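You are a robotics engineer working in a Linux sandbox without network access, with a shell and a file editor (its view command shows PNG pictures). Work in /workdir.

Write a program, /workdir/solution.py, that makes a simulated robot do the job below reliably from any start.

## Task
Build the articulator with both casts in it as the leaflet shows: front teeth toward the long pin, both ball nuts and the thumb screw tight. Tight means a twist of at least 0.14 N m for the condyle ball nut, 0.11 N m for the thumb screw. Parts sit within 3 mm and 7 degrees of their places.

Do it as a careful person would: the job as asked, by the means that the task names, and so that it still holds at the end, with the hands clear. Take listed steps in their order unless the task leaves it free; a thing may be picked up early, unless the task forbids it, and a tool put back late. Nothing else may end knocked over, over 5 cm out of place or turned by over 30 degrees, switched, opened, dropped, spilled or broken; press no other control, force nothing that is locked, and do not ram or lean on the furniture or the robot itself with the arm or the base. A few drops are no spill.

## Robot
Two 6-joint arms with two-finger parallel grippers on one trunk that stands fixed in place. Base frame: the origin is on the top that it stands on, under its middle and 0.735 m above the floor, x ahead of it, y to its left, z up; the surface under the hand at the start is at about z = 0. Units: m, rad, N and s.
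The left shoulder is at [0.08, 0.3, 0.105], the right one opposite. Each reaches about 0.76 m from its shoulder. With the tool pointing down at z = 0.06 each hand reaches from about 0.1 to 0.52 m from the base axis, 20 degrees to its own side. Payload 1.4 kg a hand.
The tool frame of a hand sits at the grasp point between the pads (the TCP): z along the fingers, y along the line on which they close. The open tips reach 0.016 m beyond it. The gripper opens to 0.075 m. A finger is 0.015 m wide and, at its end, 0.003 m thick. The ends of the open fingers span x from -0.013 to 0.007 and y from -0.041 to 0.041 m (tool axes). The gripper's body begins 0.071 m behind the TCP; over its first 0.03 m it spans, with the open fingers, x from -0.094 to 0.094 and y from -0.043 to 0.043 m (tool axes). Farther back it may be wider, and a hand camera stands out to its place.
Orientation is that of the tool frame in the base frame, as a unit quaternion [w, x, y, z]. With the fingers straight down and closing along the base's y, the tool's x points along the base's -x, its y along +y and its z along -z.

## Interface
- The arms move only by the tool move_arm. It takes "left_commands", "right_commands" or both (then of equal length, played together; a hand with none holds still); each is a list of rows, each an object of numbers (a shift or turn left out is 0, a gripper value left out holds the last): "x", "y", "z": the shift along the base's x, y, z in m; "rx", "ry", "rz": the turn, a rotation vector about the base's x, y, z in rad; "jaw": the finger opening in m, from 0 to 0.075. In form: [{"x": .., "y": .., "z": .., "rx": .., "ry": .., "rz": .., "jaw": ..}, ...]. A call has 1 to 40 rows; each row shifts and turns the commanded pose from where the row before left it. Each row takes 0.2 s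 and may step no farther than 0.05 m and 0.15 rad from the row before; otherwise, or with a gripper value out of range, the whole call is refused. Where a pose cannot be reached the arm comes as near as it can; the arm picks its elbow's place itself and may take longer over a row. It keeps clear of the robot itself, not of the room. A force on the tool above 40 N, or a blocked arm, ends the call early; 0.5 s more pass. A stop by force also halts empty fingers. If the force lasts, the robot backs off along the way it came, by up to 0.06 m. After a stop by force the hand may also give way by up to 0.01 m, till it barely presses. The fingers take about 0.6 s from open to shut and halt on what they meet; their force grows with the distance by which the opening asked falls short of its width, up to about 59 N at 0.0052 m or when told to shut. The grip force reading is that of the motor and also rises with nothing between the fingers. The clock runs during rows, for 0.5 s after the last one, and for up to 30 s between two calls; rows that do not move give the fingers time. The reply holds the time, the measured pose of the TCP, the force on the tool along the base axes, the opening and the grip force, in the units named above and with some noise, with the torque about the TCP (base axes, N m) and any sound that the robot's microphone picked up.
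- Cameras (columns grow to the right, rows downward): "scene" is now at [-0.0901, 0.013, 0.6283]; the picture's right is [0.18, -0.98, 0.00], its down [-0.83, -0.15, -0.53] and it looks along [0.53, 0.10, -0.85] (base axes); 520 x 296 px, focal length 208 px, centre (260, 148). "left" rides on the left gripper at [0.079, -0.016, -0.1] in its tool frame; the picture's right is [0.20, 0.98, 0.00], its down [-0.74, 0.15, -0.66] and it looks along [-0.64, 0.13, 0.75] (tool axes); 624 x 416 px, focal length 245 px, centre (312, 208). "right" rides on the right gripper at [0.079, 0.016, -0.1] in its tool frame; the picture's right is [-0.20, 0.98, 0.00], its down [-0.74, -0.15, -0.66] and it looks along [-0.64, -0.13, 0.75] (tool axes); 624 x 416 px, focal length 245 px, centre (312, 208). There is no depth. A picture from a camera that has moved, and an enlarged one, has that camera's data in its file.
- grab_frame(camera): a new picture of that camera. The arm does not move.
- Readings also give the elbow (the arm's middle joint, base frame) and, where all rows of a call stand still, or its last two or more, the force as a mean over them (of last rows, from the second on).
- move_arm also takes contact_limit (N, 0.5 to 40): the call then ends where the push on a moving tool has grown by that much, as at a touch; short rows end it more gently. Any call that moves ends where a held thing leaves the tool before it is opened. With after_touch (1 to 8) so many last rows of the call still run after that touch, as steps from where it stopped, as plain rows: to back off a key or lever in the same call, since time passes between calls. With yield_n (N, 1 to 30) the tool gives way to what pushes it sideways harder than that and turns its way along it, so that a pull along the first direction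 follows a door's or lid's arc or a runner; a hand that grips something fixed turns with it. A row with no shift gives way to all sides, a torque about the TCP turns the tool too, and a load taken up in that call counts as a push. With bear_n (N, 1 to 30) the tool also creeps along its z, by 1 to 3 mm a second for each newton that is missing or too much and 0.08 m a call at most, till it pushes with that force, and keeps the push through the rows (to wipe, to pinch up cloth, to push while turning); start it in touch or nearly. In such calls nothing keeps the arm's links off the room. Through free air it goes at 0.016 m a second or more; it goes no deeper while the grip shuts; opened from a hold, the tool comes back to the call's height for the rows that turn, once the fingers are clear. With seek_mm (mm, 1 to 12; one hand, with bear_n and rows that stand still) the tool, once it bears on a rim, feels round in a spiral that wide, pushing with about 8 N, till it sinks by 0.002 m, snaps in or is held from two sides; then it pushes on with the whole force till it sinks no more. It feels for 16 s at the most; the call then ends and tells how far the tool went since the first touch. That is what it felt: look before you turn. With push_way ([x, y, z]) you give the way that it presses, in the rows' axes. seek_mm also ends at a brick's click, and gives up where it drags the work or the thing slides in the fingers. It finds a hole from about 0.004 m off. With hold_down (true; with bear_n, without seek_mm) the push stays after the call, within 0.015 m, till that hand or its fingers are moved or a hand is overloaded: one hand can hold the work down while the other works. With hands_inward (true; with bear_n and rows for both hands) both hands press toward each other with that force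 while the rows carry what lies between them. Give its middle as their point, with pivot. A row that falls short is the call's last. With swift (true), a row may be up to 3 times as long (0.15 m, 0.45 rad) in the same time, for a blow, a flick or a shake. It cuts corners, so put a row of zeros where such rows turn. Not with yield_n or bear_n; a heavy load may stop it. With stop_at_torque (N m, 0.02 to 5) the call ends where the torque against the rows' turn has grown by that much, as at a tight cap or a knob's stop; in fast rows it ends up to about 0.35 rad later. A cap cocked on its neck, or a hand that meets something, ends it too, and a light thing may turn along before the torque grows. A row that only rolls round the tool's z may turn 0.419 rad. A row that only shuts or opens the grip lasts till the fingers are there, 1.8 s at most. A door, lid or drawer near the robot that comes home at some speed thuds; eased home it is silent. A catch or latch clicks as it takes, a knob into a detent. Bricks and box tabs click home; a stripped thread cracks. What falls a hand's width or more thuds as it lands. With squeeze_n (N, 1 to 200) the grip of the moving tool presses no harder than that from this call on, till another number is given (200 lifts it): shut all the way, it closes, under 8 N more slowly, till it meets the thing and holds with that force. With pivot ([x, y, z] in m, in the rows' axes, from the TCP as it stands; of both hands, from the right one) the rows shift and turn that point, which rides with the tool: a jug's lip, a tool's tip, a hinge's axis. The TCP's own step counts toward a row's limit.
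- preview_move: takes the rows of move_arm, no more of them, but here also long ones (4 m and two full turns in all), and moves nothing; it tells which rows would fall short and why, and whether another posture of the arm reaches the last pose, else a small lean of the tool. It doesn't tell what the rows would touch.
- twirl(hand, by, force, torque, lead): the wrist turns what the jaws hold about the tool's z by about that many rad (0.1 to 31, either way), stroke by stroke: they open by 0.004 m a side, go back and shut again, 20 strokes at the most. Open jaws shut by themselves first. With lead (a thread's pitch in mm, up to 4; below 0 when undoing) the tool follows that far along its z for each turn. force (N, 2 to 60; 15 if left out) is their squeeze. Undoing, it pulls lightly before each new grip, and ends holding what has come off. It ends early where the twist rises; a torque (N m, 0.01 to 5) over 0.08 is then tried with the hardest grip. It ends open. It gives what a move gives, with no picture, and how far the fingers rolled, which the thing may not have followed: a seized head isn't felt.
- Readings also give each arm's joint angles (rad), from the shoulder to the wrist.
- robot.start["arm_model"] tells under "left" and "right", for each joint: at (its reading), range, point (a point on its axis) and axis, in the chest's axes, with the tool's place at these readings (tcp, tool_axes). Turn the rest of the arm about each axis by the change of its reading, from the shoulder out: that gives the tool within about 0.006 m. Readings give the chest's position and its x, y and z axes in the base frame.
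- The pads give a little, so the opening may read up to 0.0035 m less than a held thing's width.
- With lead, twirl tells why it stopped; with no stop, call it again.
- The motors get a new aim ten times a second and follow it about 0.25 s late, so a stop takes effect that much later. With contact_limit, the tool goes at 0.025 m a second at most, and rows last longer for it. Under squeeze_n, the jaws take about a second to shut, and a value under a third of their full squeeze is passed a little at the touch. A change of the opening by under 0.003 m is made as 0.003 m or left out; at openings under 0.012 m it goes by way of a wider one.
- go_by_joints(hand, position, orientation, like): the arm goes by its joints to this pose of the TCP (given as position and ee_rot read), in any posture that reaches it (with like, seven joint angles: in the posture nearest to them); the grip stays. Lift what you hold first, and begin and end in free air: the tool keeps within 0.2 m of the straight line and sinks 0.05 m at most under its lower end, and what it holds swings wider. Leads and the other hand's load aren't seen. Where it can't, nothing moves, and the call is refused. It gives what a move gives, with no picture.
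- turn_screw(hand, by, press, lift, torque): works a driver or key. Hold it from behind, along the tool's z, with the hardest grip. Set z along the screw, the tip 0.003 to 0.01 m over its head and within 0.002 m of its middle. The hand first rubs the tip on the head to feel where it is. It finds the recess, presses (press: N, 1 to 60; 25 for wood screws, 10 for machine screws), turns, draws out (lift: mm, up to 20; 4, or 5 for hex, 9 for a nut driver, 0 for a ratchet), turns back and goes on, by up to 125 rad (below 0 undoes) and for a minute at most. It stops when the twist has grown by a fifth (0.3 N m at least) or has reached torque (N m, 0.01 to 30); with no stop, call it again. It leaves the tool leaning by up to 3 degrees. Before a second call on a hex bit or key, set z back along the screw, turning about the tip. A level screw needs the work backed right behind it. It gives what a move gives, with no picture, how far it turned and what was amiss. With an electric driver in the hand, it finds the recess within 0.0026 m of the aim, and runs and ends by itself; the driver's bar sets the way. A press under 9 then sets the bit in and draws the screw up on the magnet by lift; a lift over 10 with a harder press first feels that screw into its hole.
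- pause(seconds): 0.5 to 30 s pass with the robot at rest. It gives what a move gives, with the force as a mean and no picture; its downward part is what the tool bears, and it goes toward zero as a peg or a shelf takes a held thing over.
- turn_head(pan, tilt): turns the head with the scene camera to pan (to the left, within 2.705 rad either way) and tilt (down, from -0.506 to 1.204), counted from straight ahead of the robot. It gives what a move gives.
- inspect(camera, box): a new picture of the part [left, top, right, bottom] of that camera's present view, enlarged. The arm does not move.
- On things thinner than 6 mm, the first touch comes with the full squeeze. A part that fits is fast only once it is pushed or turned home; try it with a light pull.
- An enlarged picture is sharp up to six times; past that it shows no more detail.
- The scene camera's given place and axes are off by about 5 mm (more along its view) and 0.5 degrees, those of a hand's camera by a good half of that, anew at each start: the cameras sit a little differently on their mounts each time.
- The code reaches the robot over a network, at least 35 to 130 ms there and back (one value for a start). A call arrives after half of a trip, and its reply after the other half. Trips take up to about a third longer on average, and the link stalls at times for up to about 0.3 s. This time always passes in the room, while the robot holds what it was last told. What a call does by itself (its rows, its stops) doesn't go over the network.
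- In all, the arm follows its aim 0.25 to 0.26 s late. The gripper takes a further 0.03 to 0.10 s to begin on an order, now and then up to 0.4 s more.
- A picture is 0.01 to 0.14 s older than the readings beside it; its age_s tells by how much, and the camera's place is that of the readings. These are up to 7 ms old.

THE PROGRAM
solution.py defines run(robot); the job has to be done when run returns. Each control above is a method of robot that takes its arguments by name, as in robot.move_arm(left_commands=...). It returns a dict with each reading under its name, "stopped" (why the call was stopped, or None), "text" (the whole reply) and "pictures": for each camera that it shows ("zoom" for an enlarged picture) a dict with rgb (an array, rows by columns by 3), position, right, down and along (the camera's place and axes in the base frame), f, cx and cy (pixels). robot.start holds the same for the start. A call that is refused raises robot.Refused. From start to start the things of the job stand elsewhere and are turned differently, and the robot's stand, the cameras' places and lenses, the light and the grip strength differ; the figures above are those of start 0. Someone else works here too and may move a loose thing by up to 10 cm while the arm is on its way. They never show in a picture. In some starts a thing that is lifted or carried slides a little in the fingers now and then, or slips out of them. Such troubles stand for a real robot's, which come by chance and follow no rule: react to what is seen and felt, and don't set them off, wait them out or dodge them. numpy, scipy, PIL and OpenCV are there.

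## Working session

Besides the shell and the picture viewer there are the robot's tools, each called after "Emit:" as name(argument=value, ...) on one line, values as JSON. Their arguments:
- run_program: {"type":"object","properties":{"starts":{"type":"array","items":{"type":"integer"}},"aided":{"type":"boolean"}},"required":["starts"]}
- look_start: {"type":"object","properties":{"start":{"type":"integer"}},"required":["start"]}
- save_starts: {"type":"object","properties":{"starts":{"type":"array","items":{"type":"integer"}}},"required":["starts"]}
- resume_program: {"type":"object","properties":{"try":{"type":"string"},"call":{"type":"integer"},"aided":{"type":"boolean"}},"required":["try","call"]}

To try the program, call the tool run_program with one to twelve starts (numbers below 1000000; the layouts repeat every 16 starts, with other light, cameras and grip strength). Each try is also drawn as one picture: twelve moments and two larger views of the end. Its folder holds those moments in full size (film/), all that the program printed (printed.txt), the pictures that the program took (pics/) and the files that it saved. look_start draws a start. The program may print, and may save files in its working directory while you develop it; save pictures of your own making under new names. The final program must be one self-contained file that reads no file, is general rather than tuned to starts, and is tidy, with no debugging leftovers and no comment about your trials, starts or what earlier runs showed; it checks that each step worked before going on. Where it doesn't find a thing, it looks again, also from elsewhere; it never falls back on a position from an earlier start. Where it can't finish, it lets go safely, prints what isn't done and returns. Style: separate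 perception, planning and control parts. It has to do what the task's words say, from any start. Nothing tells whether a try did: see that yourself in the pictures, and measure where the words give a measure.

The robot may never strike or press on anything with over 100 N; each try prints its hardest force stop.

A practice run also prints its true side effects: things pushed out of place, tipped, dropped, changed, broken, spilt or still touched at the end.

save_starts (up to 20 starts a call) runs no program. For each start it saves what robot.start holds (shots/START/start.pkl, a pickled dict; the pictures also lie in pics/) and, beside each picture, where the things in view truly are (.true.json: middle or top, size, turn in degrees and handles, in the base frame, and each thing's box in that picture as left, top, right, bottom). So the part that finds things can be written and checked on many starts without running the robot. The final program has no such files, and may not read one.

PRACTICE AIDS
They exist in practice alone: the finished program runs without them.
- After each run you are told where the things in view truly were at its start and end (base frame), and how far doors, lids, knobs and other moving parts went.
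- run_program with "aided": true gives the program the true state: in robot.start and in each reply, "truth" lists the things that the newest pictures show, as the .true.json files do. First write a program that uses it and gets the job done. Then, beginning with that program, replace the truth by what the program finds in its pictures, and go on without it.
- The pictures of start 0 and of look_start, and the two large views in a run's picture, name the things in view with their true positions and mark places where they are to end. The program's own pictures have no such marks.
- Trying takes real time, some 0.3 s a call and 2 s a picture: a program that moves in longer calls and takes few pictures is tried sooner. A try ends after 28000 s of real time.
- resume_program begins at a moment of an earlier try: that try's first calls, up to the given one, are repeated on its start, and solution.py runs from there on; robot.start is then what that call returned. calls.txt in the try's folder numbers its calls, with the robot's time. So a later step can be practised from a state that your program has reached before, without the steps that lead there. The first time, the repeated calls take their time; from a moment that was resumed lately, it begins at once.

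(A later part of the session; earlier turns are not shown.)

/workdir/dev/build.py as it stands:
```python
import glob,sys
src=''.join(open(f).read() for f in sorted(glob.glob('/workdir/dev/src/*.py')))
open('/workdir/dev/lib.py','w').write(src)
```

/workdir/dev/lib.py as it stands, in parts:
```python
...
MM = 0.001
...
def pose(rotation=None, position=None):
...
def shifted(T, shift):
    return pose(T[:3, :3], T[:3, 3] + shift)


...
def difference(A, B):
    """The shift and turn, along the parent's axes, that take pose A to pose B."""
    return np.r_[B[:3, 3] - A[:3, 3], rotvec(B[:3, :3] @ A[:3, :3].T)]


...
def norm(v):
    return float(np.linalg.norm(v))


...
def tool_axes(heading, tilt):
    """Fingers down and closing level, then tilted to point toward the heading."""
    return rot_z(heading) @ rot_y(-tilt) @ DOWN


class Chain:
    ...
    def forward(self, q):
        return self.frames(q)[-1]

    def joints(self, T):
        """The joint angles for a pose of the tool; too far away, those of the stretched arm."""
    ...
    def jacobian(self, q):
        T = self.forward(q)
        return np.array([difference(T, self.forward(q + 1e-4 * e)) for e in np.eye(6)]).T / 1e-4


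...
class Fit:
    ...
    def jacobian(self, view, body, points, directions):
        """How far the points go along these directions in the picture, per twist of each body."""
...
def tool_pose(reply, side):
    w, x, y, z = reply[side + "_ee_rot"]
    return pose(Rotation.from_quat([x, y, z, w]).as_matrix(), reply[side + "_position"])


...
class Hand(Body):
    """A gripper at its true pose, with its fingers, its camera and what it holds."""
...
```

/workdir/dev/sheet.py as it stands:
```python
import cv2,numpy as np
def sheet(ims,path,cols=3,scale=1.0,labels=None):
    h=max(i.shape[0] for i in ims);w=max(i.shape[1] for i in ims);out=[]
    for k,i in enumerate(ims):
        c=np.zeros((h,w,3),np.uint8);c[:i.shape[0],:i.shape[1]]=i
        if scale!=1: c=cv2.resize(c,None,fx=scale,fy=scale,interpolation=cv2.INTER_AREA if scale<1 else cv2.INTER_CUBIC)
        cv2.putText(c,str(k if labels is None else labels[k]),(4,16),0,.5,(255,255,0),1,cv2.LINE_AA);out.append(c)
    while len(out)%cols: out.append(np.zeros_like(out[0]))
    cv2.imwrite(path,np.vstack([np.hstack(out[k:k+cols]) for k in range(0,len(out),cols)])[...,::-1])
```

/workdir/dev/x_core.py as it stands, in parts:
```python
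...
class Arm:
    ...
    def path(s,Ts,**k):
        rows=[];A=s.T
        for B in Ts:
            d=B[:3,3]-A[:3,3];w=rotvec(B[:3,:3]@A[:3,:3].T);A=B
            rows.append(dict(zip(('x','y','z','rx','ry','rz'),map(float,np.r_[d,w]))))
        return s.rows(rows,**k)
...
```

```bash
cd /workdir/dev; cat src/e_hand.py src/f_search.py src/g_scene.py
```

```text
def camera_pose(picture):
    u, _, vt = np.linalg.svd(np.c_[picture["right"], picture["down"], picture["along"]])
    return pose(u @ vt, picture["position"])


def tool_pose(reply, side):
    w, x, y, z = reply[side + "_ee_rot"]
    return pose(Rotation.from_quat([x, y, z, w]).as_matrix(), reply[side + "_position"])


class Deviation:
    """Learns, as a Gaussian process, how a hand's true pose differs from the one that is read."""

    USUAL = np.array([0.0, 0.0, 1.8, 1.1, 0.0, 0.0])
    SMOOTH, SMOOTH_RANGE = spread(2.5, 0.5), 0.8
    DRIFT, DRIFT_RANGE = spread(0.8, 0.25), 0.5
    NOISE = spread(0.15, 0.04)
    MEMORY = 36

    def __init__(self, chain):
        self.chain, self.seen, self.travel = chain, [], 0.0
        self.inverse = self.weights = None

    def describe(self, read):
        """The effects of joint offsets and gains, and of offsets in the base and in the tool."""
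        q = self.chain.joints(read)
        J = self.chain.jacobian(q)
        effects = np.c_[J * 1.0 * DEG, J * (q - self.USUAL) * 0.7 * DEG, np.sqrt(spread(4, 1.8)),
                        np.kron(np.eye(2), read[:3, :3]) @ np.sqrt(spread(1.5, 0.8))]
        return effects, q, self.travel

    def kernel(self, these, those):
        (A, qa, ta), (B, qb, tb) = ([np.array(x) for x in zip(*side)] for side in (these, those))
        apart = (((qa[:, None] - qb) * [1, 1, 1, 1, 1, 0.5]) ** 2).sum(2)
        return (np.concatenate(A) @ np.concatenate(B).T
                + np.kron(np.exp(-0.5 * apart / self.SMOOTH_RANGE ** 2), self.SMOOTH)
                + np.kron(np.exp(-np.abs(ta[:, None] - tb) / self.DRIFT_RANGE), self.DRIFT))

    def learn(self, read, true, cov):
        self.seen.append((self.describe(read), difference(read, true), cov + self.NOISE))
        if len(self.seen) > self.MEMORY:
            q = np.array([s[0][1] for s in self.seen])
            apart = np.linalg.norm(q[:, None] - q, axis=2) + 9 * np.tril(np.ones((len(q),) * 2))
            del self.seen[int(np.argmin(apart[:-4].min(1)))]
        places, errors, noises = zip(*self.seen)
        self.inverse = np.linalg.inv(self.kernel(places, places) + block_diag(*noises))
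        self.weights = self.inverse @ np.concatenate(errors)

    def predict(self, read):
        here = [self.describe(read)]
        cov = self.kernel(here, here) + self.NOISE
        if not self.seen:
            return np.zeros(6), cov
        across = self.kernel(here, [s[0] for s in self.seen])
        return across @ self.weights, cov - across @ self.inverse @ across.T


class Hand(Body):
    """A gripper at its true pose, with its fingers, its camera and what it holds."""

    def __init__(self, side, start):
        super().__init__(side)
        self.side = side
        base_axis = start["arm_model"][side]["point"][0]
        self.chain = Chain([base_axis[0], base_axis[1], start["chest position"][2]])
        self.deviation = Deviation(self.chain)
        self.read = tool_pose(start, side)
        self.stated_mount = inverse(self.read) @ camera_pose(start["pictures"][side])
        self.camera = Body("camera", None, self.stated_mount.copy(), spread(3, 0.3), self)
        self.fingers = [Body(side, shape, parent=self) for side, shape in FINGERS.items()]
        self.wrist = Body("wrist", wrist_shape(self.stated_mount[1, 3] / MM), parent=self)
        self.links = [Body("link", shape) for shape in LINKS]
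        self.load, self.width = None, 0.0
        self.update(start)

    def update(self, reply):
        self.width = reply[self.side + "_grip_width"]
        for finger in self.fingers:
            finger.local = pose(None, [0, finger.name * self.width / 2, 0])
        self.set_reading(tool_pose(reply, self.side))

    def set_reading(self, read):
        q = self.chain.joints(read)
        self.deviation.travel += norm(q - self.chain.joints(self.read)) + 0.002
        self.read = read
        for link, frame in zip(self.links, self.chain.frames(q)):
            link.local = frame
        error, cov = self.deviation.predict(read)
        self.local = moved(read, error)
        self.cov = recast(cov, self.local[:3, :3])

    def reading_for(self, T):
        """What will be read when the hand is truly at T."""
        read = moved(T, difference(self.local, self.read))
        for _ in range(2):
            read = moved(T, -self.deviation.predict(read)[0])
        return read


def resting(shift, turn, height=0.2, lean=0.1):
    """The covariance of a thing that stands on a level top."""
    return spread(np.array([shift, shift, height]), np.array([lean, lean, turn]))


def grid(frame, xs, ys, spacing):
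    """Points of a level grid between two bounds each way, along the axes of a frame."""
    axes = [np.linspace(a, b, 1 + round((b - a) / spacing)) for a, b in (xs, ys)]
    return apply(frame, [(x, y, 0) for x in axes[0] for y in axes[1]])


def stitched(whole, tiles):
    """One picture from enlarged parts of a whole one, with the exposure of that."""
    height, width = whole["rgb"].shape[:2]
    zoom = tiles[0]["f"] / whole["f"]
    centres = np.array([[t["cx"], t["cy"]] for t in tiles])
    centre = centres.max(0)
    corners = np.round(centre - centres).astype(int)
    rgb = np.zeros((corners[:, 1].max() + height, corners[:, 0].max() + width, 3), np.uint8)
    for tile, (x, y) in zip(tiles, corners):
        small = cv2.resize(tile["rgb"][..., :3], None, fx=1 / zoom, fy=1 / zoom,
                           interpolation=cv2.INTER_AREA)
        left, top = round(whole["cx"] - tile["cx"] / zoom), round(whole["cy"] - tile["cy"] / zoom)
        same = whole["rgb"][top:top + small.shape[0], left:left + small.shape[1], :3]
        gain = np.median((same + 1.0) / (small + 1.0))
        rgb[y:y + height, x:x + width] = np.minimum(tile["rgb"][..., :3] * gain + 0.5, 255)
    return dict(tiles[0], rgb=rgb, cx=centre[0], cy=centre[1])


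class Search:
    """Looks for one body in one view, all over a region and in several attitudes."""

    SPACING = 45 * MM
    TRIED = 6

    def __init__(self, view, body, colour, others):
        self.view, self.body, self.colour, self.others = view, body, colour, others
        self.robot = [b for b in others if b.cov is None]

    def has_colour(self, point, reach):
        (pixel,), _ = self.view.project([point])
        left, top = np.maximum(pixel - reach, 0).astype(int)
        right, bottom = np.maximum(pixel + reach, 0).astype(int)
        patch = self.view.colour_map(self.colour)[top:bottom, left:right]
        return (patch > 0.6).sum() > (0.2 * reach) ** 2

    def guesses(self, places, attitudes):
        """(score, pose) of the best match near each place, for each attitude."""
        view, body = self.view, self.body
        level = apply(attitudes[0], body.shape.middle)[2]
        for place in places:
            middle = np.r_[place[:2], level]
            (pixel,), (depth,) = view.project([middle])
            per_metre = view.f / max(depth, 0.02)
            reach = 0.6 * self.SPACING * per_metre
            if depth < 0.05 or not view.inside(pixel, -reach):
                continue
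            if hidden(view.camera.position, middle[None], self.robot)[0]:
                continue
            if self.colour and not self.has_colour(middle, reach + body.shape.radius * per_metre / 3):
                continue
            scale = int(np.clip(round(body.shape.radius * per_metre / 16), 2, 5))
            for attitude in attitudes:
                offset = middle - apply(attitude, body.shape.middle)
                body.local = shifted(attitude, offset * [1, 1, 0])
                trace = Trace(view, body, [])
                if len(trace) < 15:
                    continue
                score, shifts = trace.shift_scores(reach, scale)
                for _ in range(2):
                    best = np.unravel_index(np.argmax(score), score.shape)
                    way = view.on_level(pixel + shifts[best], level)[0] - middle
                    yield score[best] * math.sqrt(min(1.0, len(trace) / 30)), shifted(body.local, way)
                    score[np.linalg.norm(shifts - shifts[best], axis=2) < 8 * MM * per_metre] = -1

    def is_taken(self, T):
        middle = apply(T, self.body.shape.middle)
        return any(b.shape.distance(apply(inverse(b.T), [middle])) < 4 * MM for b in self.others)

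    def run(self, places, attitudes, cov):
        """The best (agreement, pose, covariance) found; the body itself is left as it was."""
        body, before = self.body, (self.body.local, self.body.cov)
        tried, best = [], (0.0, None, None)
        for _, T in sorted(self.guesses(places, attitudes), key=lambda g: -g[0]):
            if len(tried) == self.TRIED:
                break
            changes = [difference(T, other) for other in tried]
            if sum(norm(c[:3]) < 6 * MM for c in changes) > 1 or self.is_taken(T):
                continue
            tried.append(T)
            body.local, body.cov = T, recast(cov, T[:3, :3])
            fit = Fit([self.view], [body], self.others + [body], [body]).run()
            share, count = fit.agreement(body)
            share *= ramp(count / max(1, sum(t.in_frame for t in fit.traces)), 0.1, 0.55)
            if count >= 20 and share > best[0] and not self.is_taken(body.T):
                best = (share, body.local, fit.cov_of(body))
        body.local, body.cov = before
        return best


class Unfinished(Exception):
    """The job cannot go on."""


class Part(Body):
    """One part of the kit.  `pose_known` tells whether the latest clear view showed it there."""

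    def __init__(self, kind, side=1):
        super().__init__(kind.name, kind.shape)
        self.kind = kind
        self.place = kind.place * [1, side, 1]
        self.pose_known = self.fitted = False


class Scene:
    """Where the parts and the hands are, as the cameras tell."""

    FOUND, CONFIRMED, MISSED = 0.78, 0.6, 0.42
    WORK_AREA = ((0.1, 0.6), (-0.42, 0.68))
    BOARD_AREA = ((-0.125, 0.155), (-0.385, 0.385))

    def __init__(self, robot, hands):
        self.robot, self.hands = robot, hands
        self.board = Body("board", BOARD)
        self.leaflet = Body("leaflet", LEAFLET, parent=self.board)
        self.holder = Part(Kind("holder", HOLDER, None, 2))
        self.base = Part(BASE)
        self.parts = [Part(kind, side) for kind, side in (
            (PILLAR, -1), (PILLAR, 1), (BAR, 1), (NUT, -1), (NUT, 1), (TABLE, 1), (LOWER_PLATE, 1),
            (LOWER_CAST, 1), (WAX, 1), (UPPER_CAST, 1), (UPPER_PLATE, 1), (UPPER_ARM, 1), (PIN, 1),
            (SCREW, 1))]
        self.head_error = np.eye(4)
        self.head_cov = spread(5, 0.5)

    def named(self, name):
        return next(p for p in [self.base] + self.parts if p.name == name)

    def things(self):
        return [p for p in [self.base, self.holder] + self.parts if p.pose_known]

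    def robot_parts(self, viewer=None):
        out = []
        for hand in self.hands:
            out += hand.fingers + ([] if hand is viewer else [hand.wrist] + hand.links)
        return out

    # ---- the scene camera

    def overview(self, points, zoom=4):
        """An enlarged view of the part of the scene camera's picture that holds the points."""
        whole = self.robot.grab_frame(camera="scene")["pictures"]["scene"]
        stated = Body("head", None, camera_pose(whole))
        camera = Body("scene camera", None, self.head_error.copy(), self.head_cov, stated)
        size = np.array(whole["rgb"].shape[1::-1])
        pixels = np.clip(View(whole, camera).project(points)[0], 0, size)
        tile = size // zoom
        count = np.maximum(1, np.ceil(np.ptp(pixels, axis=0) / tile).astype(int))
        middle = (pixels.min(0) + pixels.max(0)) / 2
        corner = np.clip(middle - count * tile / 2, 0, size - count * tile).astype(int)
        boxes = [np.r_[corner + tile * [i, j], corner + tile * [i + 1, j + 1]].tolist()
                 for i in range(count[0]) for j in range(count[1])]
        tiles = [self.robot.inspect(camera="scene", box=box)["pictures"]["zoom"] for box in boxes]
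        return View(stitched(whole, tiles), camera)

    def search(self, view, part, places, headings, heights, cov, viewer=None):
        """Looks for a part that stands upright, and takes it as found if the match is clear."""
        attitudes = [pose(rot_z(a), [0, 0, z]) for a in headings for z in heights]
        others = [p for p in self.things() if p is not part] + self.robot_parts(viewer)
        share, T, cov = Search(view, part, part.kind.colour, others).run(places, attitudes, cov)
        if share >= self.FOUND * part.kind.clarity:
            part.local, part.cov, part.pose_known = T, cov + resting(1, 0.5), True
        return part.pose_known

    def find_board(self, view):
        """Finds the base, the board that it stands on, and how the scene camera truly sits."""
        base, board = self.base, self.board
        places = grid(np.eye(4), *self.WORK_AREA, Search.SPACING)
        if not any(self.search(view, base, places, np.arange(a, b, 7) * DEG, [BOARD_TOP],
                               resting(4, 4, 5, 0.5)) for a, b in ((-21, 22), (25, 339))):
            return False
        base.local = pose(rot_z(yaw_of(base.T)), np.r_[base.position[:2], BOARD_TOP])
        base.cov = resting(5, 2, 0.05, 0.01)
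        Fit([view], [base], [base], [base, view.camera]).run()
        board.local, board.cov = base.local.copy(), resting(8, 2, 0.05, 0.01)
        fit = Fit([view], [base, board], [base] + self.robot_parts(),
                  [base, board, view.camera]).run()
        self.head_error, self.head_cov = view.camera.local, spread(0.7, 0.08)
        base.cov, board.cov = resting(0.5, 0.2), resting(0.3, 0.05, 0.05, 0.01)
        return fit.support(board)[0] > 0.5

    def find_kit(self, view, viewer=None):
        """Looks all over the board for the parts that have not been found yet."""
        places = grid(self.board.T, *self.BOARD_AREA, Search.SPACING)
        heading = yaw_of(self.board.T)
        standing = [p for p in self.parts if p.kind not in (PIN, SCREW)]
        for part in sorted([self.holder] + standing, key=lambda p: p.kind.colour is None):
            if not part.pose_known:
                self.search(view, part, places, [heading], [BOARD_TOP + part.kind.raised],
                            resting(3, 4), viewer)
        if self.holder.pose_known:
            sockets = apply(self.holder.T, [[0, 25 * MM, 0], [0, -25 * MM, 0]])
            for part in self.parts:
                if part not in standing and not part.pose_known:
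                    self.try_sockets(view, part, sockets, viewer)

    def try_sockets(self, view, part, sockets, viewer):
        """Tries a part that waits in the holder in each of its holes."""
        others = self.things() + self.robot_parts(viewer)
        tries = []
        for socket in sockets:
            part.local = pose(self.board.T[:3, :3], socket + part.kind.raised * UP)
            part.cov = resting(1.5, 0.1, 0.4, 1.5)
            fit = Fit([view], [part], others + [part], [part]).run()
            tries.append((fit.agreement(part)[0], part.local, fit.cov_of(part)))
        share, part.local, cov = max(tries, key=lambda t: t[0])
        part.cov, part.pose_known = cov + resting(1, 0.1, 0.2, 0.7), share >= self.CONFIRMED

    # ---- the hand cameras

    def calibrate(self, hand, pictures):
        """Finds how a hand's camera sits on its mount, from pictures of its own fingers."""
        fit = Fit([View(p, hand.camera) for p in pictures], hand.fingers, hand.fingers,
                  [hand.camera]).run()
        if min(fit.support(f)[0] for f in hand.fingers) < self.CONFIRMED:
            fit.undo()
        else:
            hand.camera.cov = fit.cov_of(hand.camera) + spread(0.3, 0.05)

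    def close_up(self, hand, view, points, most=4.0):
        """An enlarged picture from a hand's camera that holds the points."""
        pixels = np.clip(view.project(points)[0], 0, view.size)
        zoom = np.clip((view.size / (np.ptp(pixels, axis=0) + 12)).min(), 1.5, most)
        half = view.size / zoom / 2
        middle = np.clip((pixels.min(0) + pixels.max(0)) / 2, half, view.size - half)
        box = np.r_[middle - half, middle + half].round().astype(int).tolist()
        return self.robot.inspect(camera=hand.side, box=box)["pictures"]["zoom"]

    def look(self, hand, *details):
        """Brings the hand and all that its camera shows up to date.

        Each detail is a body with some points of it, of which an enlarged picture is taken too.
        """
        picture = self.robot.grab_frame(camera=hand.side)["pictures"][hand.side]
        hand.set_reading(camera_pose(picture) @ inverse(hand.stated_mount))
        things = self.things()
        fit = Fit([View(picture, hand.camera)], things + [self.board],
                  things + self.robot_parts(hand), [hand, self.board] + things).run()
        for body, points in details:
            close = self.close_up(hand, fit.views[0], apply(body.T, points))
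            fit.views.append(View(close, hand.camera))
        if details:
            fit.fine()
        self.take_in(fit, hand)
        return fit

    def take_in(self, fit, hand):
        """Keeps what a fit has shown clearly, and takes back the rest."""
        verdicts = {body: fit.agreement(body) for body in self.things()}
        anchors = sum(share * count for body, (share, count) in verdicts.items()
                      if share > self.CONFIRMED and hand not in body.lineage())
        fit.trusted = anchors > 60
        for body, (before, _) in zip(fit.free, fit.prior):
            share, count = verdicts.get(body, (1.0, math.inf))
            if (fit.trusted or body is hand.load) and share > self.MISSED and count >= 12:
                body.cov = fit.cov_of(body) + (0 if body is hand else spread(0.15, 0.08))
            else:
                body.local = before
        if fit.trusted:
            hand.deviation.learn(hand.read, hand.T, recast(hand.cov, hand.T[:3, :3].T))
```

```bash
cd /workdir/dev; cat t_scene.py x_core.py fitlib.py; cat ../solution.py; ls ../runs ../shots; ls ../start0/pics
```

```text
from fitlib import *
import sys,time
np.set_printoptions(precision=1,suppress=True,linewidth=170)
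KIT={PILLAR:[(-70,365),(-70,310)],BAR:[(115,290)],TABLE:[(-79,-255)],LOWER_PLATE:[(-70,240)],LOWER_CAST:[(20,150)],WAX:[(108.3,150)],UPPER_CAST:[(-75,140)],UPPER_PLATE:[(133,-150)],UPPER_ARM:[(50.5,-310)],NUT:[(20,350),(20,295)],PIN:[(-79,-365)],SCREW:[(-79,-315)]}
class R:
    def grab_frame(s,camera): return dict(pictures={camera:s.pic})
ims=[];U=np.array([1e3]*3+[57.3]*3)
for st in map(int,sys.argv[1:]):
    log=pickle.load(open(f'/workdir/runs/008_start{st}/log.pkl','rb'));t0=time.time()
    H={s:Hand(s,log['start']) for s in('left','right')};r=R();S=Scene(r,list(H.values()))
    for s,h in H.items(): S.calibrate(h,[log['start']['pictures'][s]]);h.update(log['r'])
    pic=stitched(log['full'],log['tiles']);v=View(pic,Body('scene',None,np.eye(4),spread(5,.5),Body('h',None,camera_pose(pic))))
    ok=S.find_board(v);S.find_kit(v);miss=lambda:[p.name for p in S.parts if not p.pose_known]
    err=lambda:np.array([min(norm(apply(inverse(S.base.T),p.position)[:2]*1e3-q) for q in KIT[p.kind]) if p.pose_known else -1 for p in S.parts])
    print(st,ok,miss(),err(),f'{time.time()-t0:.0f}s')
    for k,(side,rep,pic) in enumerate(log['shots']):
        for h in H.values(): h.update(rep)
        r.pic=pic;h=H[side];pred=h.T;t=time.time();f=S.look(h);m0=miss()
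        if m0 and f.trusted: S.find_kit(f.views[0],h)
        low={b.name:round(f.agreement(b)[0],2) for b in S.things() if f.agreement(b)[1]>25 and f.agreement(b)[0]<.7}
        if st in(2,4) or low or m0: print('  ',k,side,f.trusted,difference(pred,h.T)*U,low,m0,miss(),f'{time.time()-t:.1f}s')
        if st==4: ims.append(overlay(f.views[0],f.traces,1,True))
    print('   end',err())
sheet(ims,'/workdir/pics/a.png',3)
import math, time, numpy as np, cv2
from scipy.spatial.transform import Rotation
def rot(v): return cv2.Rodrigues(np.asarray(v,float))[0]
def rotvec(R): return Rotation.from_matrix(R).as_rotvec()
def pose(R=None,p=None):
    T=np.eye(4)
    if R is not None: T[:3,:3]=R
    if p is not None: T[:3,3]=p
    return T
def inv(T): return pose(T[:3,:3].T,-T[:3,:3].T@T[:3,3])
def apply(T,P): return np.asarray(P)@T[:3,:3].T+T[:3,3]
def rz(a): return rot([0,0,a])
def ry(a): return rot([0,a,0])
def rx(a): return rot([a,0,0])
DOWN=np.diag([-1.,1,-1])
def tool_rot(yaw,tilt,side=0.): return rz(yaw)@ry(-tilt)@rx(side)@DOWN
LO=np.array([-2.5,-1.53,0.035,-1.536,-1.53,-2.059]);HI=np.array([2.5,2.05,3.05,1.536,1.53,2.059])
L1=0.264;L2=math.hypot(.245,.06);PH=math.atan2(.06,.245)
def fk(q,by):
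    R=rz(q[0]);p=np.array([.06,by,.105])+R@[.02,0,0]
    R=R@ry(q[1]);p=p+R@[0,0,L1]
    R=R@ry(q[2]-np.pi/2);p=p+R@[.245,0,.06]
    R=R@ry(q[3]-np.pi/2);p=p+R@[0,0,-.074]
    R=R@rx(q[4])@rz(q[5]);p=p+R@[-.044,0,-.1663]
    return pose(R@DOWN,p)
def ik(T,by):
    R=T[:3,:3]@DOWN;W=T[:3,3]-R@[-.044,0,-.1663]-[.06,by,.105]
    q0=math.atan2(W[1],W[0]);M=rz(-q0)@R
    q4=-math.asin(np.clip(M[1,2],-1,1));b=math.atan2(M[0,2],M[2,2]);q5=math.atan2(M[1,0],M[1,1])
    w=np.array([math.hypot(W[0],W[1])-.02+.074*math.sin(b),W[2]+.074*math.cos(b)])
    D=np.linalg.norm(w)
    if D>L1+L2-1e-4 or D<0.05: return None
    q1=math.atan2(w[0],w[1])-math.acos((L1**2+D**2-L2**2)/(2*L1*D))
    f=w-L1*np.array([math.sin(q1),math.cos(q1)]);s=math.atan2(f[0],f[1])+PH
    return np.array([q0,q1,s-q1,b+np.pi-s,q4,q5])
def margin(q): return -9 if q is None else min((q-LO).min(),(HI-q).min())
class Arm:
    def __init__(s,robot,side):
        s.robot=robot;s.side=side;s.by=.3 if side=='left' else -.3;s.take(robot.start)
        p=robot.start['pictures'][side]
        s.mount=inv(s.T)@pose(np.c_[p['right'],p['down'],p['along']],p['position'])
    def take(s,r):
        w,x,y,z=r[s.side+'_ee_rot'];s.T=pose(Rotation.from_quat([x,y,z,w]).as_matrix(),r[s.side+'_position']);s.r=r
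        s.F=np.array(r[s.side+'_ft_force']);s.width=r[s.side+'_grip_width'];return r
    def rows(s,rows,**k):
        r=None
        for i in range(0,len(rows),40):
            r=s.take(s.robot.move_arm(**{s.side+'_commands':rows[i:i+40]},**k))
            if r['stopped']: print('stopped',r['stopped']);break
        return r
    def path(s,Ts,**k):
        rows=[];A=s.T
        for B in Ts:
            d=B[:3,3]-A[:3,3];w=rotvec(B[:3,:3]@A[:3,:3].T);A=B
            rows.append(dict(zip(('x','y','z','rx','ry','rz'),map(float,np.r_[d,w]))))
        return s.rows(rows,**k)
    def line(s,T,step=.03,turn=.12,**k):
        d=T[:3,3]-s.T[:3,3];w=rotvec(T[:3,:3]@s.T[:3,:3].T)
        n=max(1,math.ceil(max(np.linalg.norm(d)/step,np.linalg.norm(w)/turn)))
        return s.path([pose(rot(w*i/n)@s.T[:3,:3],s.T[:3,3]+d*i/n) for i in range(1,n+1)],**k)
    def joints(s,T):
        a=ik(s.T,s.by);b=ik(T,s.by)
        assert margin(b)>0,(b,T)
        for n in range(1,80):
            Ts=[fk(a+(b-a)*i/n,s.by) for i in range(n+1)]
            if all(np.linalg.norm(A[:3,3]-B[:3,3])<.04 and np.linalg.norm(rotvec(A[:3,:3].T@B[:3,:3]))<.14 for A,B in zip(Ts,Ts[1:])): break
        return s.path(Ts[1:])
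def cam_of(p): return pose(np.c_[p['right'],p['down'],p['along']],p['position'])
def project(p,P,C=None):
    Q=apply(inv(cam_of(p) if C is None else C),P);return Q[...,:2]/Q[...,2:]*p['f']+[p['cx'],p['cy']]
if __name__=='__main__':
    import pickle
    for i in (0,3):
      st=pickle.load(open(f'/workdir/shots/{i}/start.pkl','rb'))
      class R: start=st
      for side in('left','right'):
        a=Arm(R,side);q=ik(a.T,a.by);print(q.round(3),st[side+'_joint angles'],np.abs(fk(q,a.by)-a.T).max());print(a.mount.round(4))
import pickle,json,copy
from lib import *
from sheet import sheet
def cam_of(p):
    R=np.c_[p['right'],p['down'],p['along']];u,_,v=np.linalg.svd(R);return pose(u@v,p['position'])
def tool_of(r,side):
    w,x,y,z=r[side+'_ee_rot'];return pose(Rotation.from_quat([x,y,z,w]).as_matrix(),r[side+'_position'])
def overlay(view,traces,k=2,flip=False):
    im=cv2.resize(((view.rgb/255.)**.75*255).astype(np.uint8),None,fx=k,fy=k,interpolation=cv2.INTER_CUBIC)
    for t in traces:
        if t.view is not view: continue
        px=view.project(apply(t.body.T,t.body.shape.points[t.index]))[0]
        s=t.support() if hasattr(t,'offsets') else np.ones(len(t))
        for (x,y),v in zip((px+.5)*k-.5,s):
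            cv2.circle(im,(int(x*8),int(y*8)),8,(0,255,0) if v>.5 else (255,0,0),-1,cv2.LINE_AA,3)
    return im[::-1,::-1].copy() if flip else im
def flat(p,keys): return np.concatenate([np.ravel(np.array(p[k],float)) for k in keys])
def unflat(p,keys,v):
    p=dict(p);i=0
    for k in keys:
        a=np.array(p[k],float);p[k]=v[i:i+a.size].reshape(a.shape).tolist();i+=a.size
    return p
def edges_of(solids): return np.concatenate([s.edges for s in solids])[:,:2]
def derivs(builder,p,keys):
    v=flat(p,keys);E=edges_of(builder(p));out=[]
    for i in range(len(v)):
        w=v.copy();w[i]-=.01
        try: out.append((E-edges_of(builder(unflat(p,keys,w))))/.01)
        except ValueError: out.append(0*E)
    return np.array(out)
def shape_jac(fit,t,D):
    s=t.body.shape;e=s.index[t.index];f=s.share[t.index][None,:,None]
    dP=(D[:,e,0]*(1-f)+D[:,e,1]*f)@t.body.T[:3,:3].T
    T=t.view.camera.T;p=apply(inverse(T),apply(t.body.T,s.points[t.index]))
    pull=(np.c_[t.normal,-(t.normal*p[:,:2]).sum(1)/p[:,2]]*(t.view.f/p[:,2:]))@T[:3,:3].T
    return np.einsum('kpi,pi->pk',dP,pull)
import sys; sys.path.insert(0,'/workdir/dev')
import x_core as X, pickle, numpy as np
def run(robot):
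    L,R=X.Arm(robot,'left'),X.Arm(robot,'right');log=dict(start=robot.start,shots=[])
    for a,q0 in((L,1.15),(R,-.5)):
        a.line(X.pose(X.tool_rot(np.arctan2(a.T[1,3]-a.by,a.T[0,3]-.06),.25),a.T[:3,3]+[0,0,.06]))
        a.joints(X.fk([q0,.1,1.55,1.2,0,0],a.by))
    r=robot.turn_head(pan=.2,tilt=1.0);log['r']=r
    p=robot.grab_frame(camera='scene')['pictures']['scene'];log['full']=p
    u=X.project(p,np.array([[x,y,0] for x in(.1,.6) for y in(-.42,.68)]));lo=np.maximum(u.min(0),0).astype(int);hi=np.minimum(u.max(0),[520,296])
    n=np.ceil((hi-lo)/[130,74]).astype(int);lo=np.clip(((lo+hi)/2-n*[65,37]).astype(int),0,[520,296]-n*[130,74])
    log['tiles']=[robot.inspect(camera='scene',box=[int(v) for v in(lo[0]+130*i,lo[1]+74*j,lo[0]+130*i+130,lo[1]+74*j+74)])['pictures']['zoom'] for i in range(n[0]) for j in range(n[1])]
    for a,q in((L,[1.15,.1,1.55,1.2,0,0]),(R,[-.5,.1,1.55,1.2,0,0]),(L,[.9,-.55,1.95,1.42,0,0]),(L,[.3,-.55,1.95,1.42,0,0]),(L,[-.6,-.55,1.95,1.4,0,0]),(R,[.3,-.55,1.95,1.4,0,0])):
        a.joints(X.fk(q,a.by));r=robot.pause(seconds=.5)
        log['shots'].append((a.side,r,robot.grab_frame(camera=a.side)['pictures'][a.side]))
    pickle.dump(log,open('log.pkl','wb'))
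../runs:
002_start1
003_start0
004_start0
005_start0
005_start5
006_start1
007_start0
007_start2
008_start10
008_start11
008_start12
008_start13
008_start14
008_start2
008_start3
008_start4
008_start6
008_start7
008_start8
008_start9

../shots:
0
1
10
11
12
13
14
15
2
3
4
5
6
7
8
9
000_left.json
000_left.png
000_right.json
000_right.png
000_scene.json
000_scene.png
```

View /workdir/start0/pics/000_scene.png

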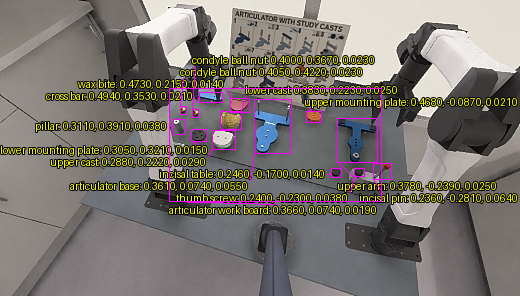

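```bash
cd /workdir; ls pics | head -80; ls runs/003_start0 runs/003_start0/pics | head -60; cat shots/0/pics/000_scene.true.json | head -c 3500
```

```text
a.png
b.png
c.png
ov_0:0_0.png
ov_0:0_1.png
ov_0:0_2.png
ov_0:10_0.png
ov_0:10_1.png
ov_0:10_2.png
ov_0:10_3.png
ov_0:10_4.png
ov_0:11_0.png
ov_0:11_1.png
ov_0:11_2.png
ov_0:11_3.png
ov_0:11_4.png
ov_0:12_0.png
ov_0:12_1.png
ov_0:12_2.png
ov_0:12_3.png
ov_0:13_0.png
ov_0:13_1.png
ov_0:13_2.png
ov_0:13_3.png
ov_0:14_0.png
ov_0:14_1.png
ov_0:14_2.png
ov_0:14_3.png
ov_0:15_0.png
ov_0:15_1.png
ov_0:15_2.png
ov_0:15_3.png
ov_0:16_0.png
ov_0:16_1.png
ov_0:16_2.png
ov_0:16_3.png
ov_0:17_0.png
ov_0:17_1.png
ov_0:1_0.png
ov_0:1_1.png
ov_0:1_2.png
ov_0:2_0.png
ov_0:2_1.png
ov_0:2_2.png
ov_0:2_3.png
ov_0:3_0.png
ov_0:3_1.png
ov_0:3_2.png
ov_0:4_0.png
ov_0:4_1.png
ov_0:4_2.png
ov_0:5_0.png
ov_0:5_1.png
ov_0:5_2.png
ov_0:5_3.png
ov_0:6_0.png
ov_0:6_1.png
ov_0:6_2.png
ov_0:7_0.png
ov_0:7_1.png
ov_0:7_2.png
ov_0:8_0.png
ov_0:8_1.png
ov_0:8_2.png
ov_0:8_3.png
ov_0:9_0.png
ov_0:9_1.png
ov_0:9_2.png
ov_0:9_3.png
ov_0:9_4.png
ov_1:20_0.png
ov_1:20_1.png
ov_1:20_2.png
ov_1:20_3.png
ov_1:21_0.png
ov_1:21_1.png
ov_1:21_2.png
ov_1:21_3.png
ov_1:22_0.png
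ov_1:22_1.png
runs/003_start0:
calls.txt
film
film.png
pics
printed.txt
solution.py

runs/003_start0/pics:
000_left.json
000_left.png
000_right.json
000_right.png
000_scene.json
000_scene.png
001_zoom.json
001_zoom.png
002_zoom.json
002_zoom.png
003_zoom.json
003_zoom.png
004_zoom.json
004_zoom.png
005_zoom.json
005_zoom.png
006_zoom.json
006_zoom.png
007_zoom.json
007_zoom.png
008_zoom.json
008_zoom.png
{"time_s": 0.0, "things": [{"name": "pillar", "centre": [0.317, 0.446, 0.038], "size": [0.02, 0.02, 0.059], "yaw": -96.0, "tilt": 0, "foot_top_z": [0.008, 0.067]}, {"name": "pillar", "centre": [0.311, 0.391, 0.038], "size": [0.02, 0.02, 0.059], "yaw": -96.0, "tilt": 0, "foot_top_z": [0.008, 0.067], "box": [173, 119, 184, 134]}, {"name": "cross bar", "centre": [0.494, 0.353, 0.021], "size": [0.136, 0.024, 0.01], "yaw": -96.0, "tilt": 0, "foot_top_z": [0.016, 0.026], "box": [199, 92, 222, 102]}, {"name": "incisal table", "centre": [0.246, -0.17, 0.014], "size": [0.028, 0.028, 0.011], "yaw": -96.0, "tilt": 0, "foot_top_z": [0.008, 0.019], "box": [331, 168, 341, 177]}, {"name": "lower mounting plate", "centre": [0.305, 0.321, 0.015], "size": [0.054, 0.046, 0.014], "yaw": -96.0, "tilt": 0, "foot_top_z": [0.008, 0.022], "box": [191, 129, 206, 141]}, {"name": "lower cast", "centre": [0.383, 0.223, 0.025], "size": [0.073, 0.059, 0.034], "yaw": -96.0, "tilt": 0, "foot_top_z": [0.008, 0.043], "box": [220, 111, 241, 129]}, {"name": "wax bite", "centre": [0.473, 0.215, 0.014], "size": [0.071, 0.059, 0.012], "yaw": -96.0, "tilt": 0, "foot_top_z": [0.008, 0.02], "box": [230, 98, 249, 112]}, {"name": "upper cast", "centre": [0.288, 0.222, 0.029], "size": [0.073, 0.059, 0.035], "yaw": -96.0, "tilt": 0, "foot_top_z": [0.012, 0.046], "box": [212, 130, 235, 149]}, {"name": "upper mounting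 plate", "centre": [0.468, -0.087, 0.021], "size": [0.054, 0.046, 0.02], "yaw": -96.0, "tilt": 0, "foot_top_z": [0.011, 0.031], "box": [306, 111, 321, 122]}, {"name": "upper arm", "centre": [0.378, -0.239, 0.025], "size": [0.14, 0.17, 0.018], "yaw": -96.0, "tilt": 0, "foot_top_z": [0.016, 0.034], "box": [337, 118, 377, 162]}, {"name": "incisal pin", "centre": [0.236, -0.281, 0.064], "size": [0.015, 0.015, 0.111], "yaw": -96.0, "tilt": 1, "foot_top_z": [0.008, 0.119], "box": [373, 163, 391, 179]}, {"name": "condyle ball nut", "centre": [0.405, 0.422, 0.023], "size": [0.02, 0.02, 0.03], "yaw": -96.0, "tilt": 0, "foot_top_z": [0.008, 0.038], "box": [180, 106, 186, 114]}, {"name": "condyle ball nut", "centre": [0.4, 0.367, 0.023], "size": [0.02, 0.02, 0.03], "yaw": -96.0, "tilt": 0, "foot_top_z": [0.008, 0.038], "box": [192, 109, 198, 117]}, {"name": "thumb screw", "centre": [0.24, -0.23, 0.038], "size": [0.025, 0.025, 0.034], "yaw": -96.0, "tilt": 0, "foot_top_z": [0.021, 0.056], "box": [354, 168, 364, 176]}, {"name": "articulator base", "centre": [0.361, 0.074, 0.055], "size": [0.14, 0.175, 0.093], "yaw": -96.0, "tilt": 0, "foot_top_z": [0.008, 0.101], "box": [254, 99, 291, 153]}, {"name": "articulator work board", "centre": [0.366, 0.074, 0.019], "size": [0.8, 0.3, 0.038], "yaw": -96.0, "tilt": 0, "foot_top_z": [0.0, 0.038], "box": [169, 88, 381, 201]}]}
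```

```bash
cd /workdir; cat dev/sheet.py; python3 - <<'E'
import glob,json
from PIL import Image
for f in sorted(glob.glob('runs/003_start0/pics/*zoom.png')):
    print(f,Image.open(f).size)
import sys; sys.path.insert(0,'dev')
import numpy as np
from sheet import sheet
ims=[np.array(Image.open(f).convert('RGB')) for f in sorted(glob.glob('runs/003_start0/pics/*zoom.png'))]
sheet(ims,'pics/a.png',3)
E
rm pics/ov_*; ls pics; ls runs/*/ | head -80
```

```text
import cv2,numpy as np
def sheet(ims,path,cols=3,scale=1.0,labels=None):
    h=max(i.shape[0] for i in ims);w=max(i.shape[1] for i in ims);out=[]
    for k,i in enumerate(ims):
        c=np.zeros((h,w,3),np.uint8);c[:i.shape[0],:i.shape[1]]=i
        if scale!=1: c=cv2.resize(c,None,fx=scale,fy=scale,interpolation=cv2.INTER_AREA if scale<1 else cv2.INTER_CUBIC)
        cv2.putText(c,str(k if labels is None else labels[k]),(4,16),0,.5,(255,255,0),1,cv2.LINE_AA);out.append(c)
    while len(out)%cols: out.append(np.zeros_like(out[0]))
    cv2.imwrite(path,np.vstack([np.hstack(out[k:k+cols]) for k in range(0,len(out),cols)])[...,::-1])
runs/003_start0/pics/001_zoom.png (520, 296)
runs/003_start0/pics/002_zoom.png (520, 296)
runs/003_start0/pics/003_zoom.png (520, 296)
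runs/003_start0/pics/004_zoom.png (520, 296)
runs/003_start0/pics/005_zoom.png (520, 296)
runs/003_start0/pics/006_zoom.png (520, 296)
runs/003_start0/pics/007_zoom.png (520, 296)
runs/003_start0/pics/008_zoom.png (520, 296)
a.png
b.png
c.png
runs/002_start1/:
pics

runs/003_start0/:
calls.txt
film
film.png
pics
printed.txt
solution.py

runs/004_start0/:
calls.txt
film
film.png
pics
printed.txt
solution.py

runs/005_start0/:
calls.txt
film
film.png
log.pkl
pics
printed.txt
solution.py

runs/005_start5/:
calls.txt
film
film.png
log.pkl
pics
printed.txt
solution.py

runs/006_start1/:
calls.txt
film
film.png
log.pkl
pics
printed.txt
solution.py

runs/007_start0/:
calls.txt
film
film.png
log.pkl
pics
printed.txt
solution.py

runs/007_start2/:
calls.txt
film
film.png
log.pkl
pics
printed.txt
solution.py

runs/008_start10/:
calls.txt
film
film.png
log.pkl
pics
printed.txt
solution.py

runs/008_start11/:
calls.txt
film
film.png
log.pkl
pics
printed.txt
```

View /workdir/pics/a.png

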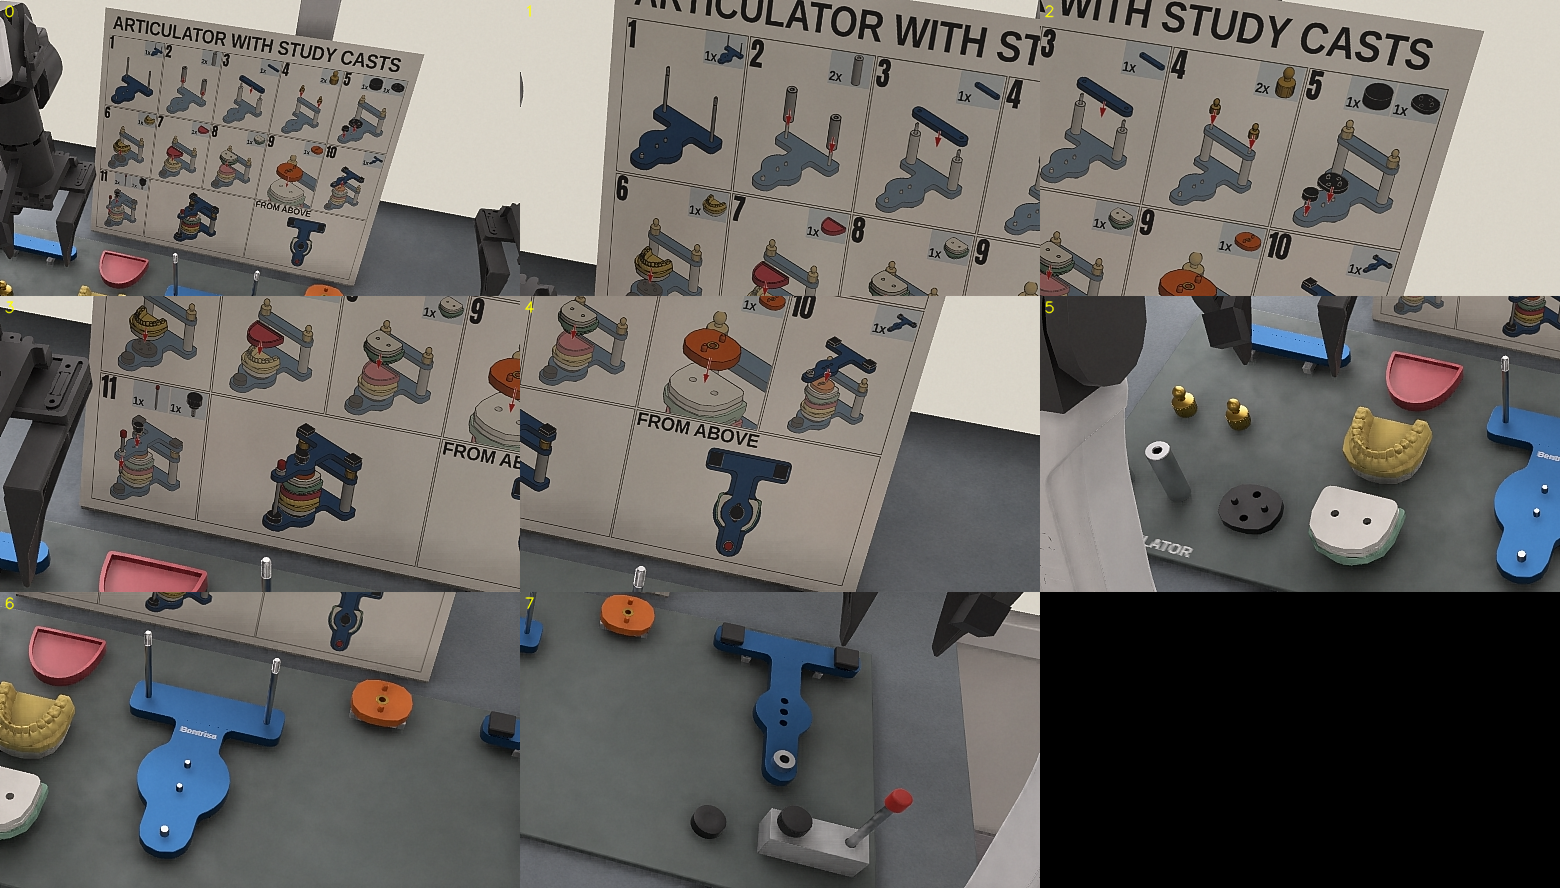

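```bash
cd /workdir; cat > solution.py <<'E'
import sys; sys.path.insert(0,'/workdir/dev')
from lib import *
import pickle, itertools
KEYS=('x','y','z','rx','ry','rz')
def run(robot):
    h=Hand('left',robot.start);ch=h.chain;st=dict(aim=h.read.copy());log=[]
    def play(Ts):
        rows=[]
        for T in Ts:
            d=difference(st['aim'],T);n=max(1,math.ceil(max(norm(d[:3])/.04,norm(d[3:])/.13)))
            rows+=[dict(zip(KEYS,map(float,d/n)))]*n;st['aim']=T
        r=robot.move_arm(left_commands=rows)
        if r['stopped']: print(r['stopped'])
        return tool_pose(r,'left')
    T0=pose(tool_axes(-.3,.25),[.40,.2,.17]);play([shifted(h.read,[0,0,.05]),T0])
    q0=ch.joints(T0);J=ch.jacobian(q0);size=np.array([1,1,1,2,2,2])*.002
    sg=min((np.array((1,)+s) for s in itertools.product((1,-1),repeat=5)),key=lambda s:norm(J[:3]@(s*size)))
    A0=size*[1,-1,1,1,1,1];A1=size*sg
    print(sg,(J@A0*9e3).round(1),(J@A1*9e3).round(1))
    S0=[9,-7.5,6,-5,4,-3,2,-1,0,0,0];S1=[6,-5,4,-3,2,-1,0,0,0]
    rng=np.random.default_rng(0)
    def settle(T,A,S): q=ch.joints(T);return play([ch.forward(q+A*s) for s in S])
    for rep in range(4):
      for p,(A,S) in enumerate(((A0,S0),(A1,S0),(A0,S1),(A1,S1))):
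        for d in range(4):
            T=shifted(T0,rng.uniform(-4,4,3)*MM+[0,0,.004]);R=settle(T,A,S)
            qa=ch.joints(T);qb=ch.joints(shifted(T,[0,0,-.005]));dq=qb-qa
            if d==0: Q=[qa+dq/2,qb,qb]
            if d==1: ff=np.clip(dq/.0005,-1,1)*.0035;Q=[qa+dq/2+ff,qb+ff,qb+ff]
            if d==2: Q=[qa+dq*min(1,(k+1)/4)+A*s for k,s in enumerate((3,-3,3,-3,2,-1,0))]
            if d==3: Q=[qa+dq*min(1,(k+1)/3)+A*s for k,s in enumerate((5,-5,4,-3,2,-1,0))]
            R2=play([ch.forward(q) for q in Q]);log.append(('m',p,d,T,R,R2))
    for A in (A0,A1):
      for s in (1,2,3,4,-2,-3,-4):
        R=settle(T0,A,S0);R2=settle(T0,A,[s,0,0]);log.append(('p',s,A,T0,R,R2))
    pickle.dump((ch,log),open('log.pkl','wb'))
E
cd dev; python3 build.py
```

```text
(no output)
```

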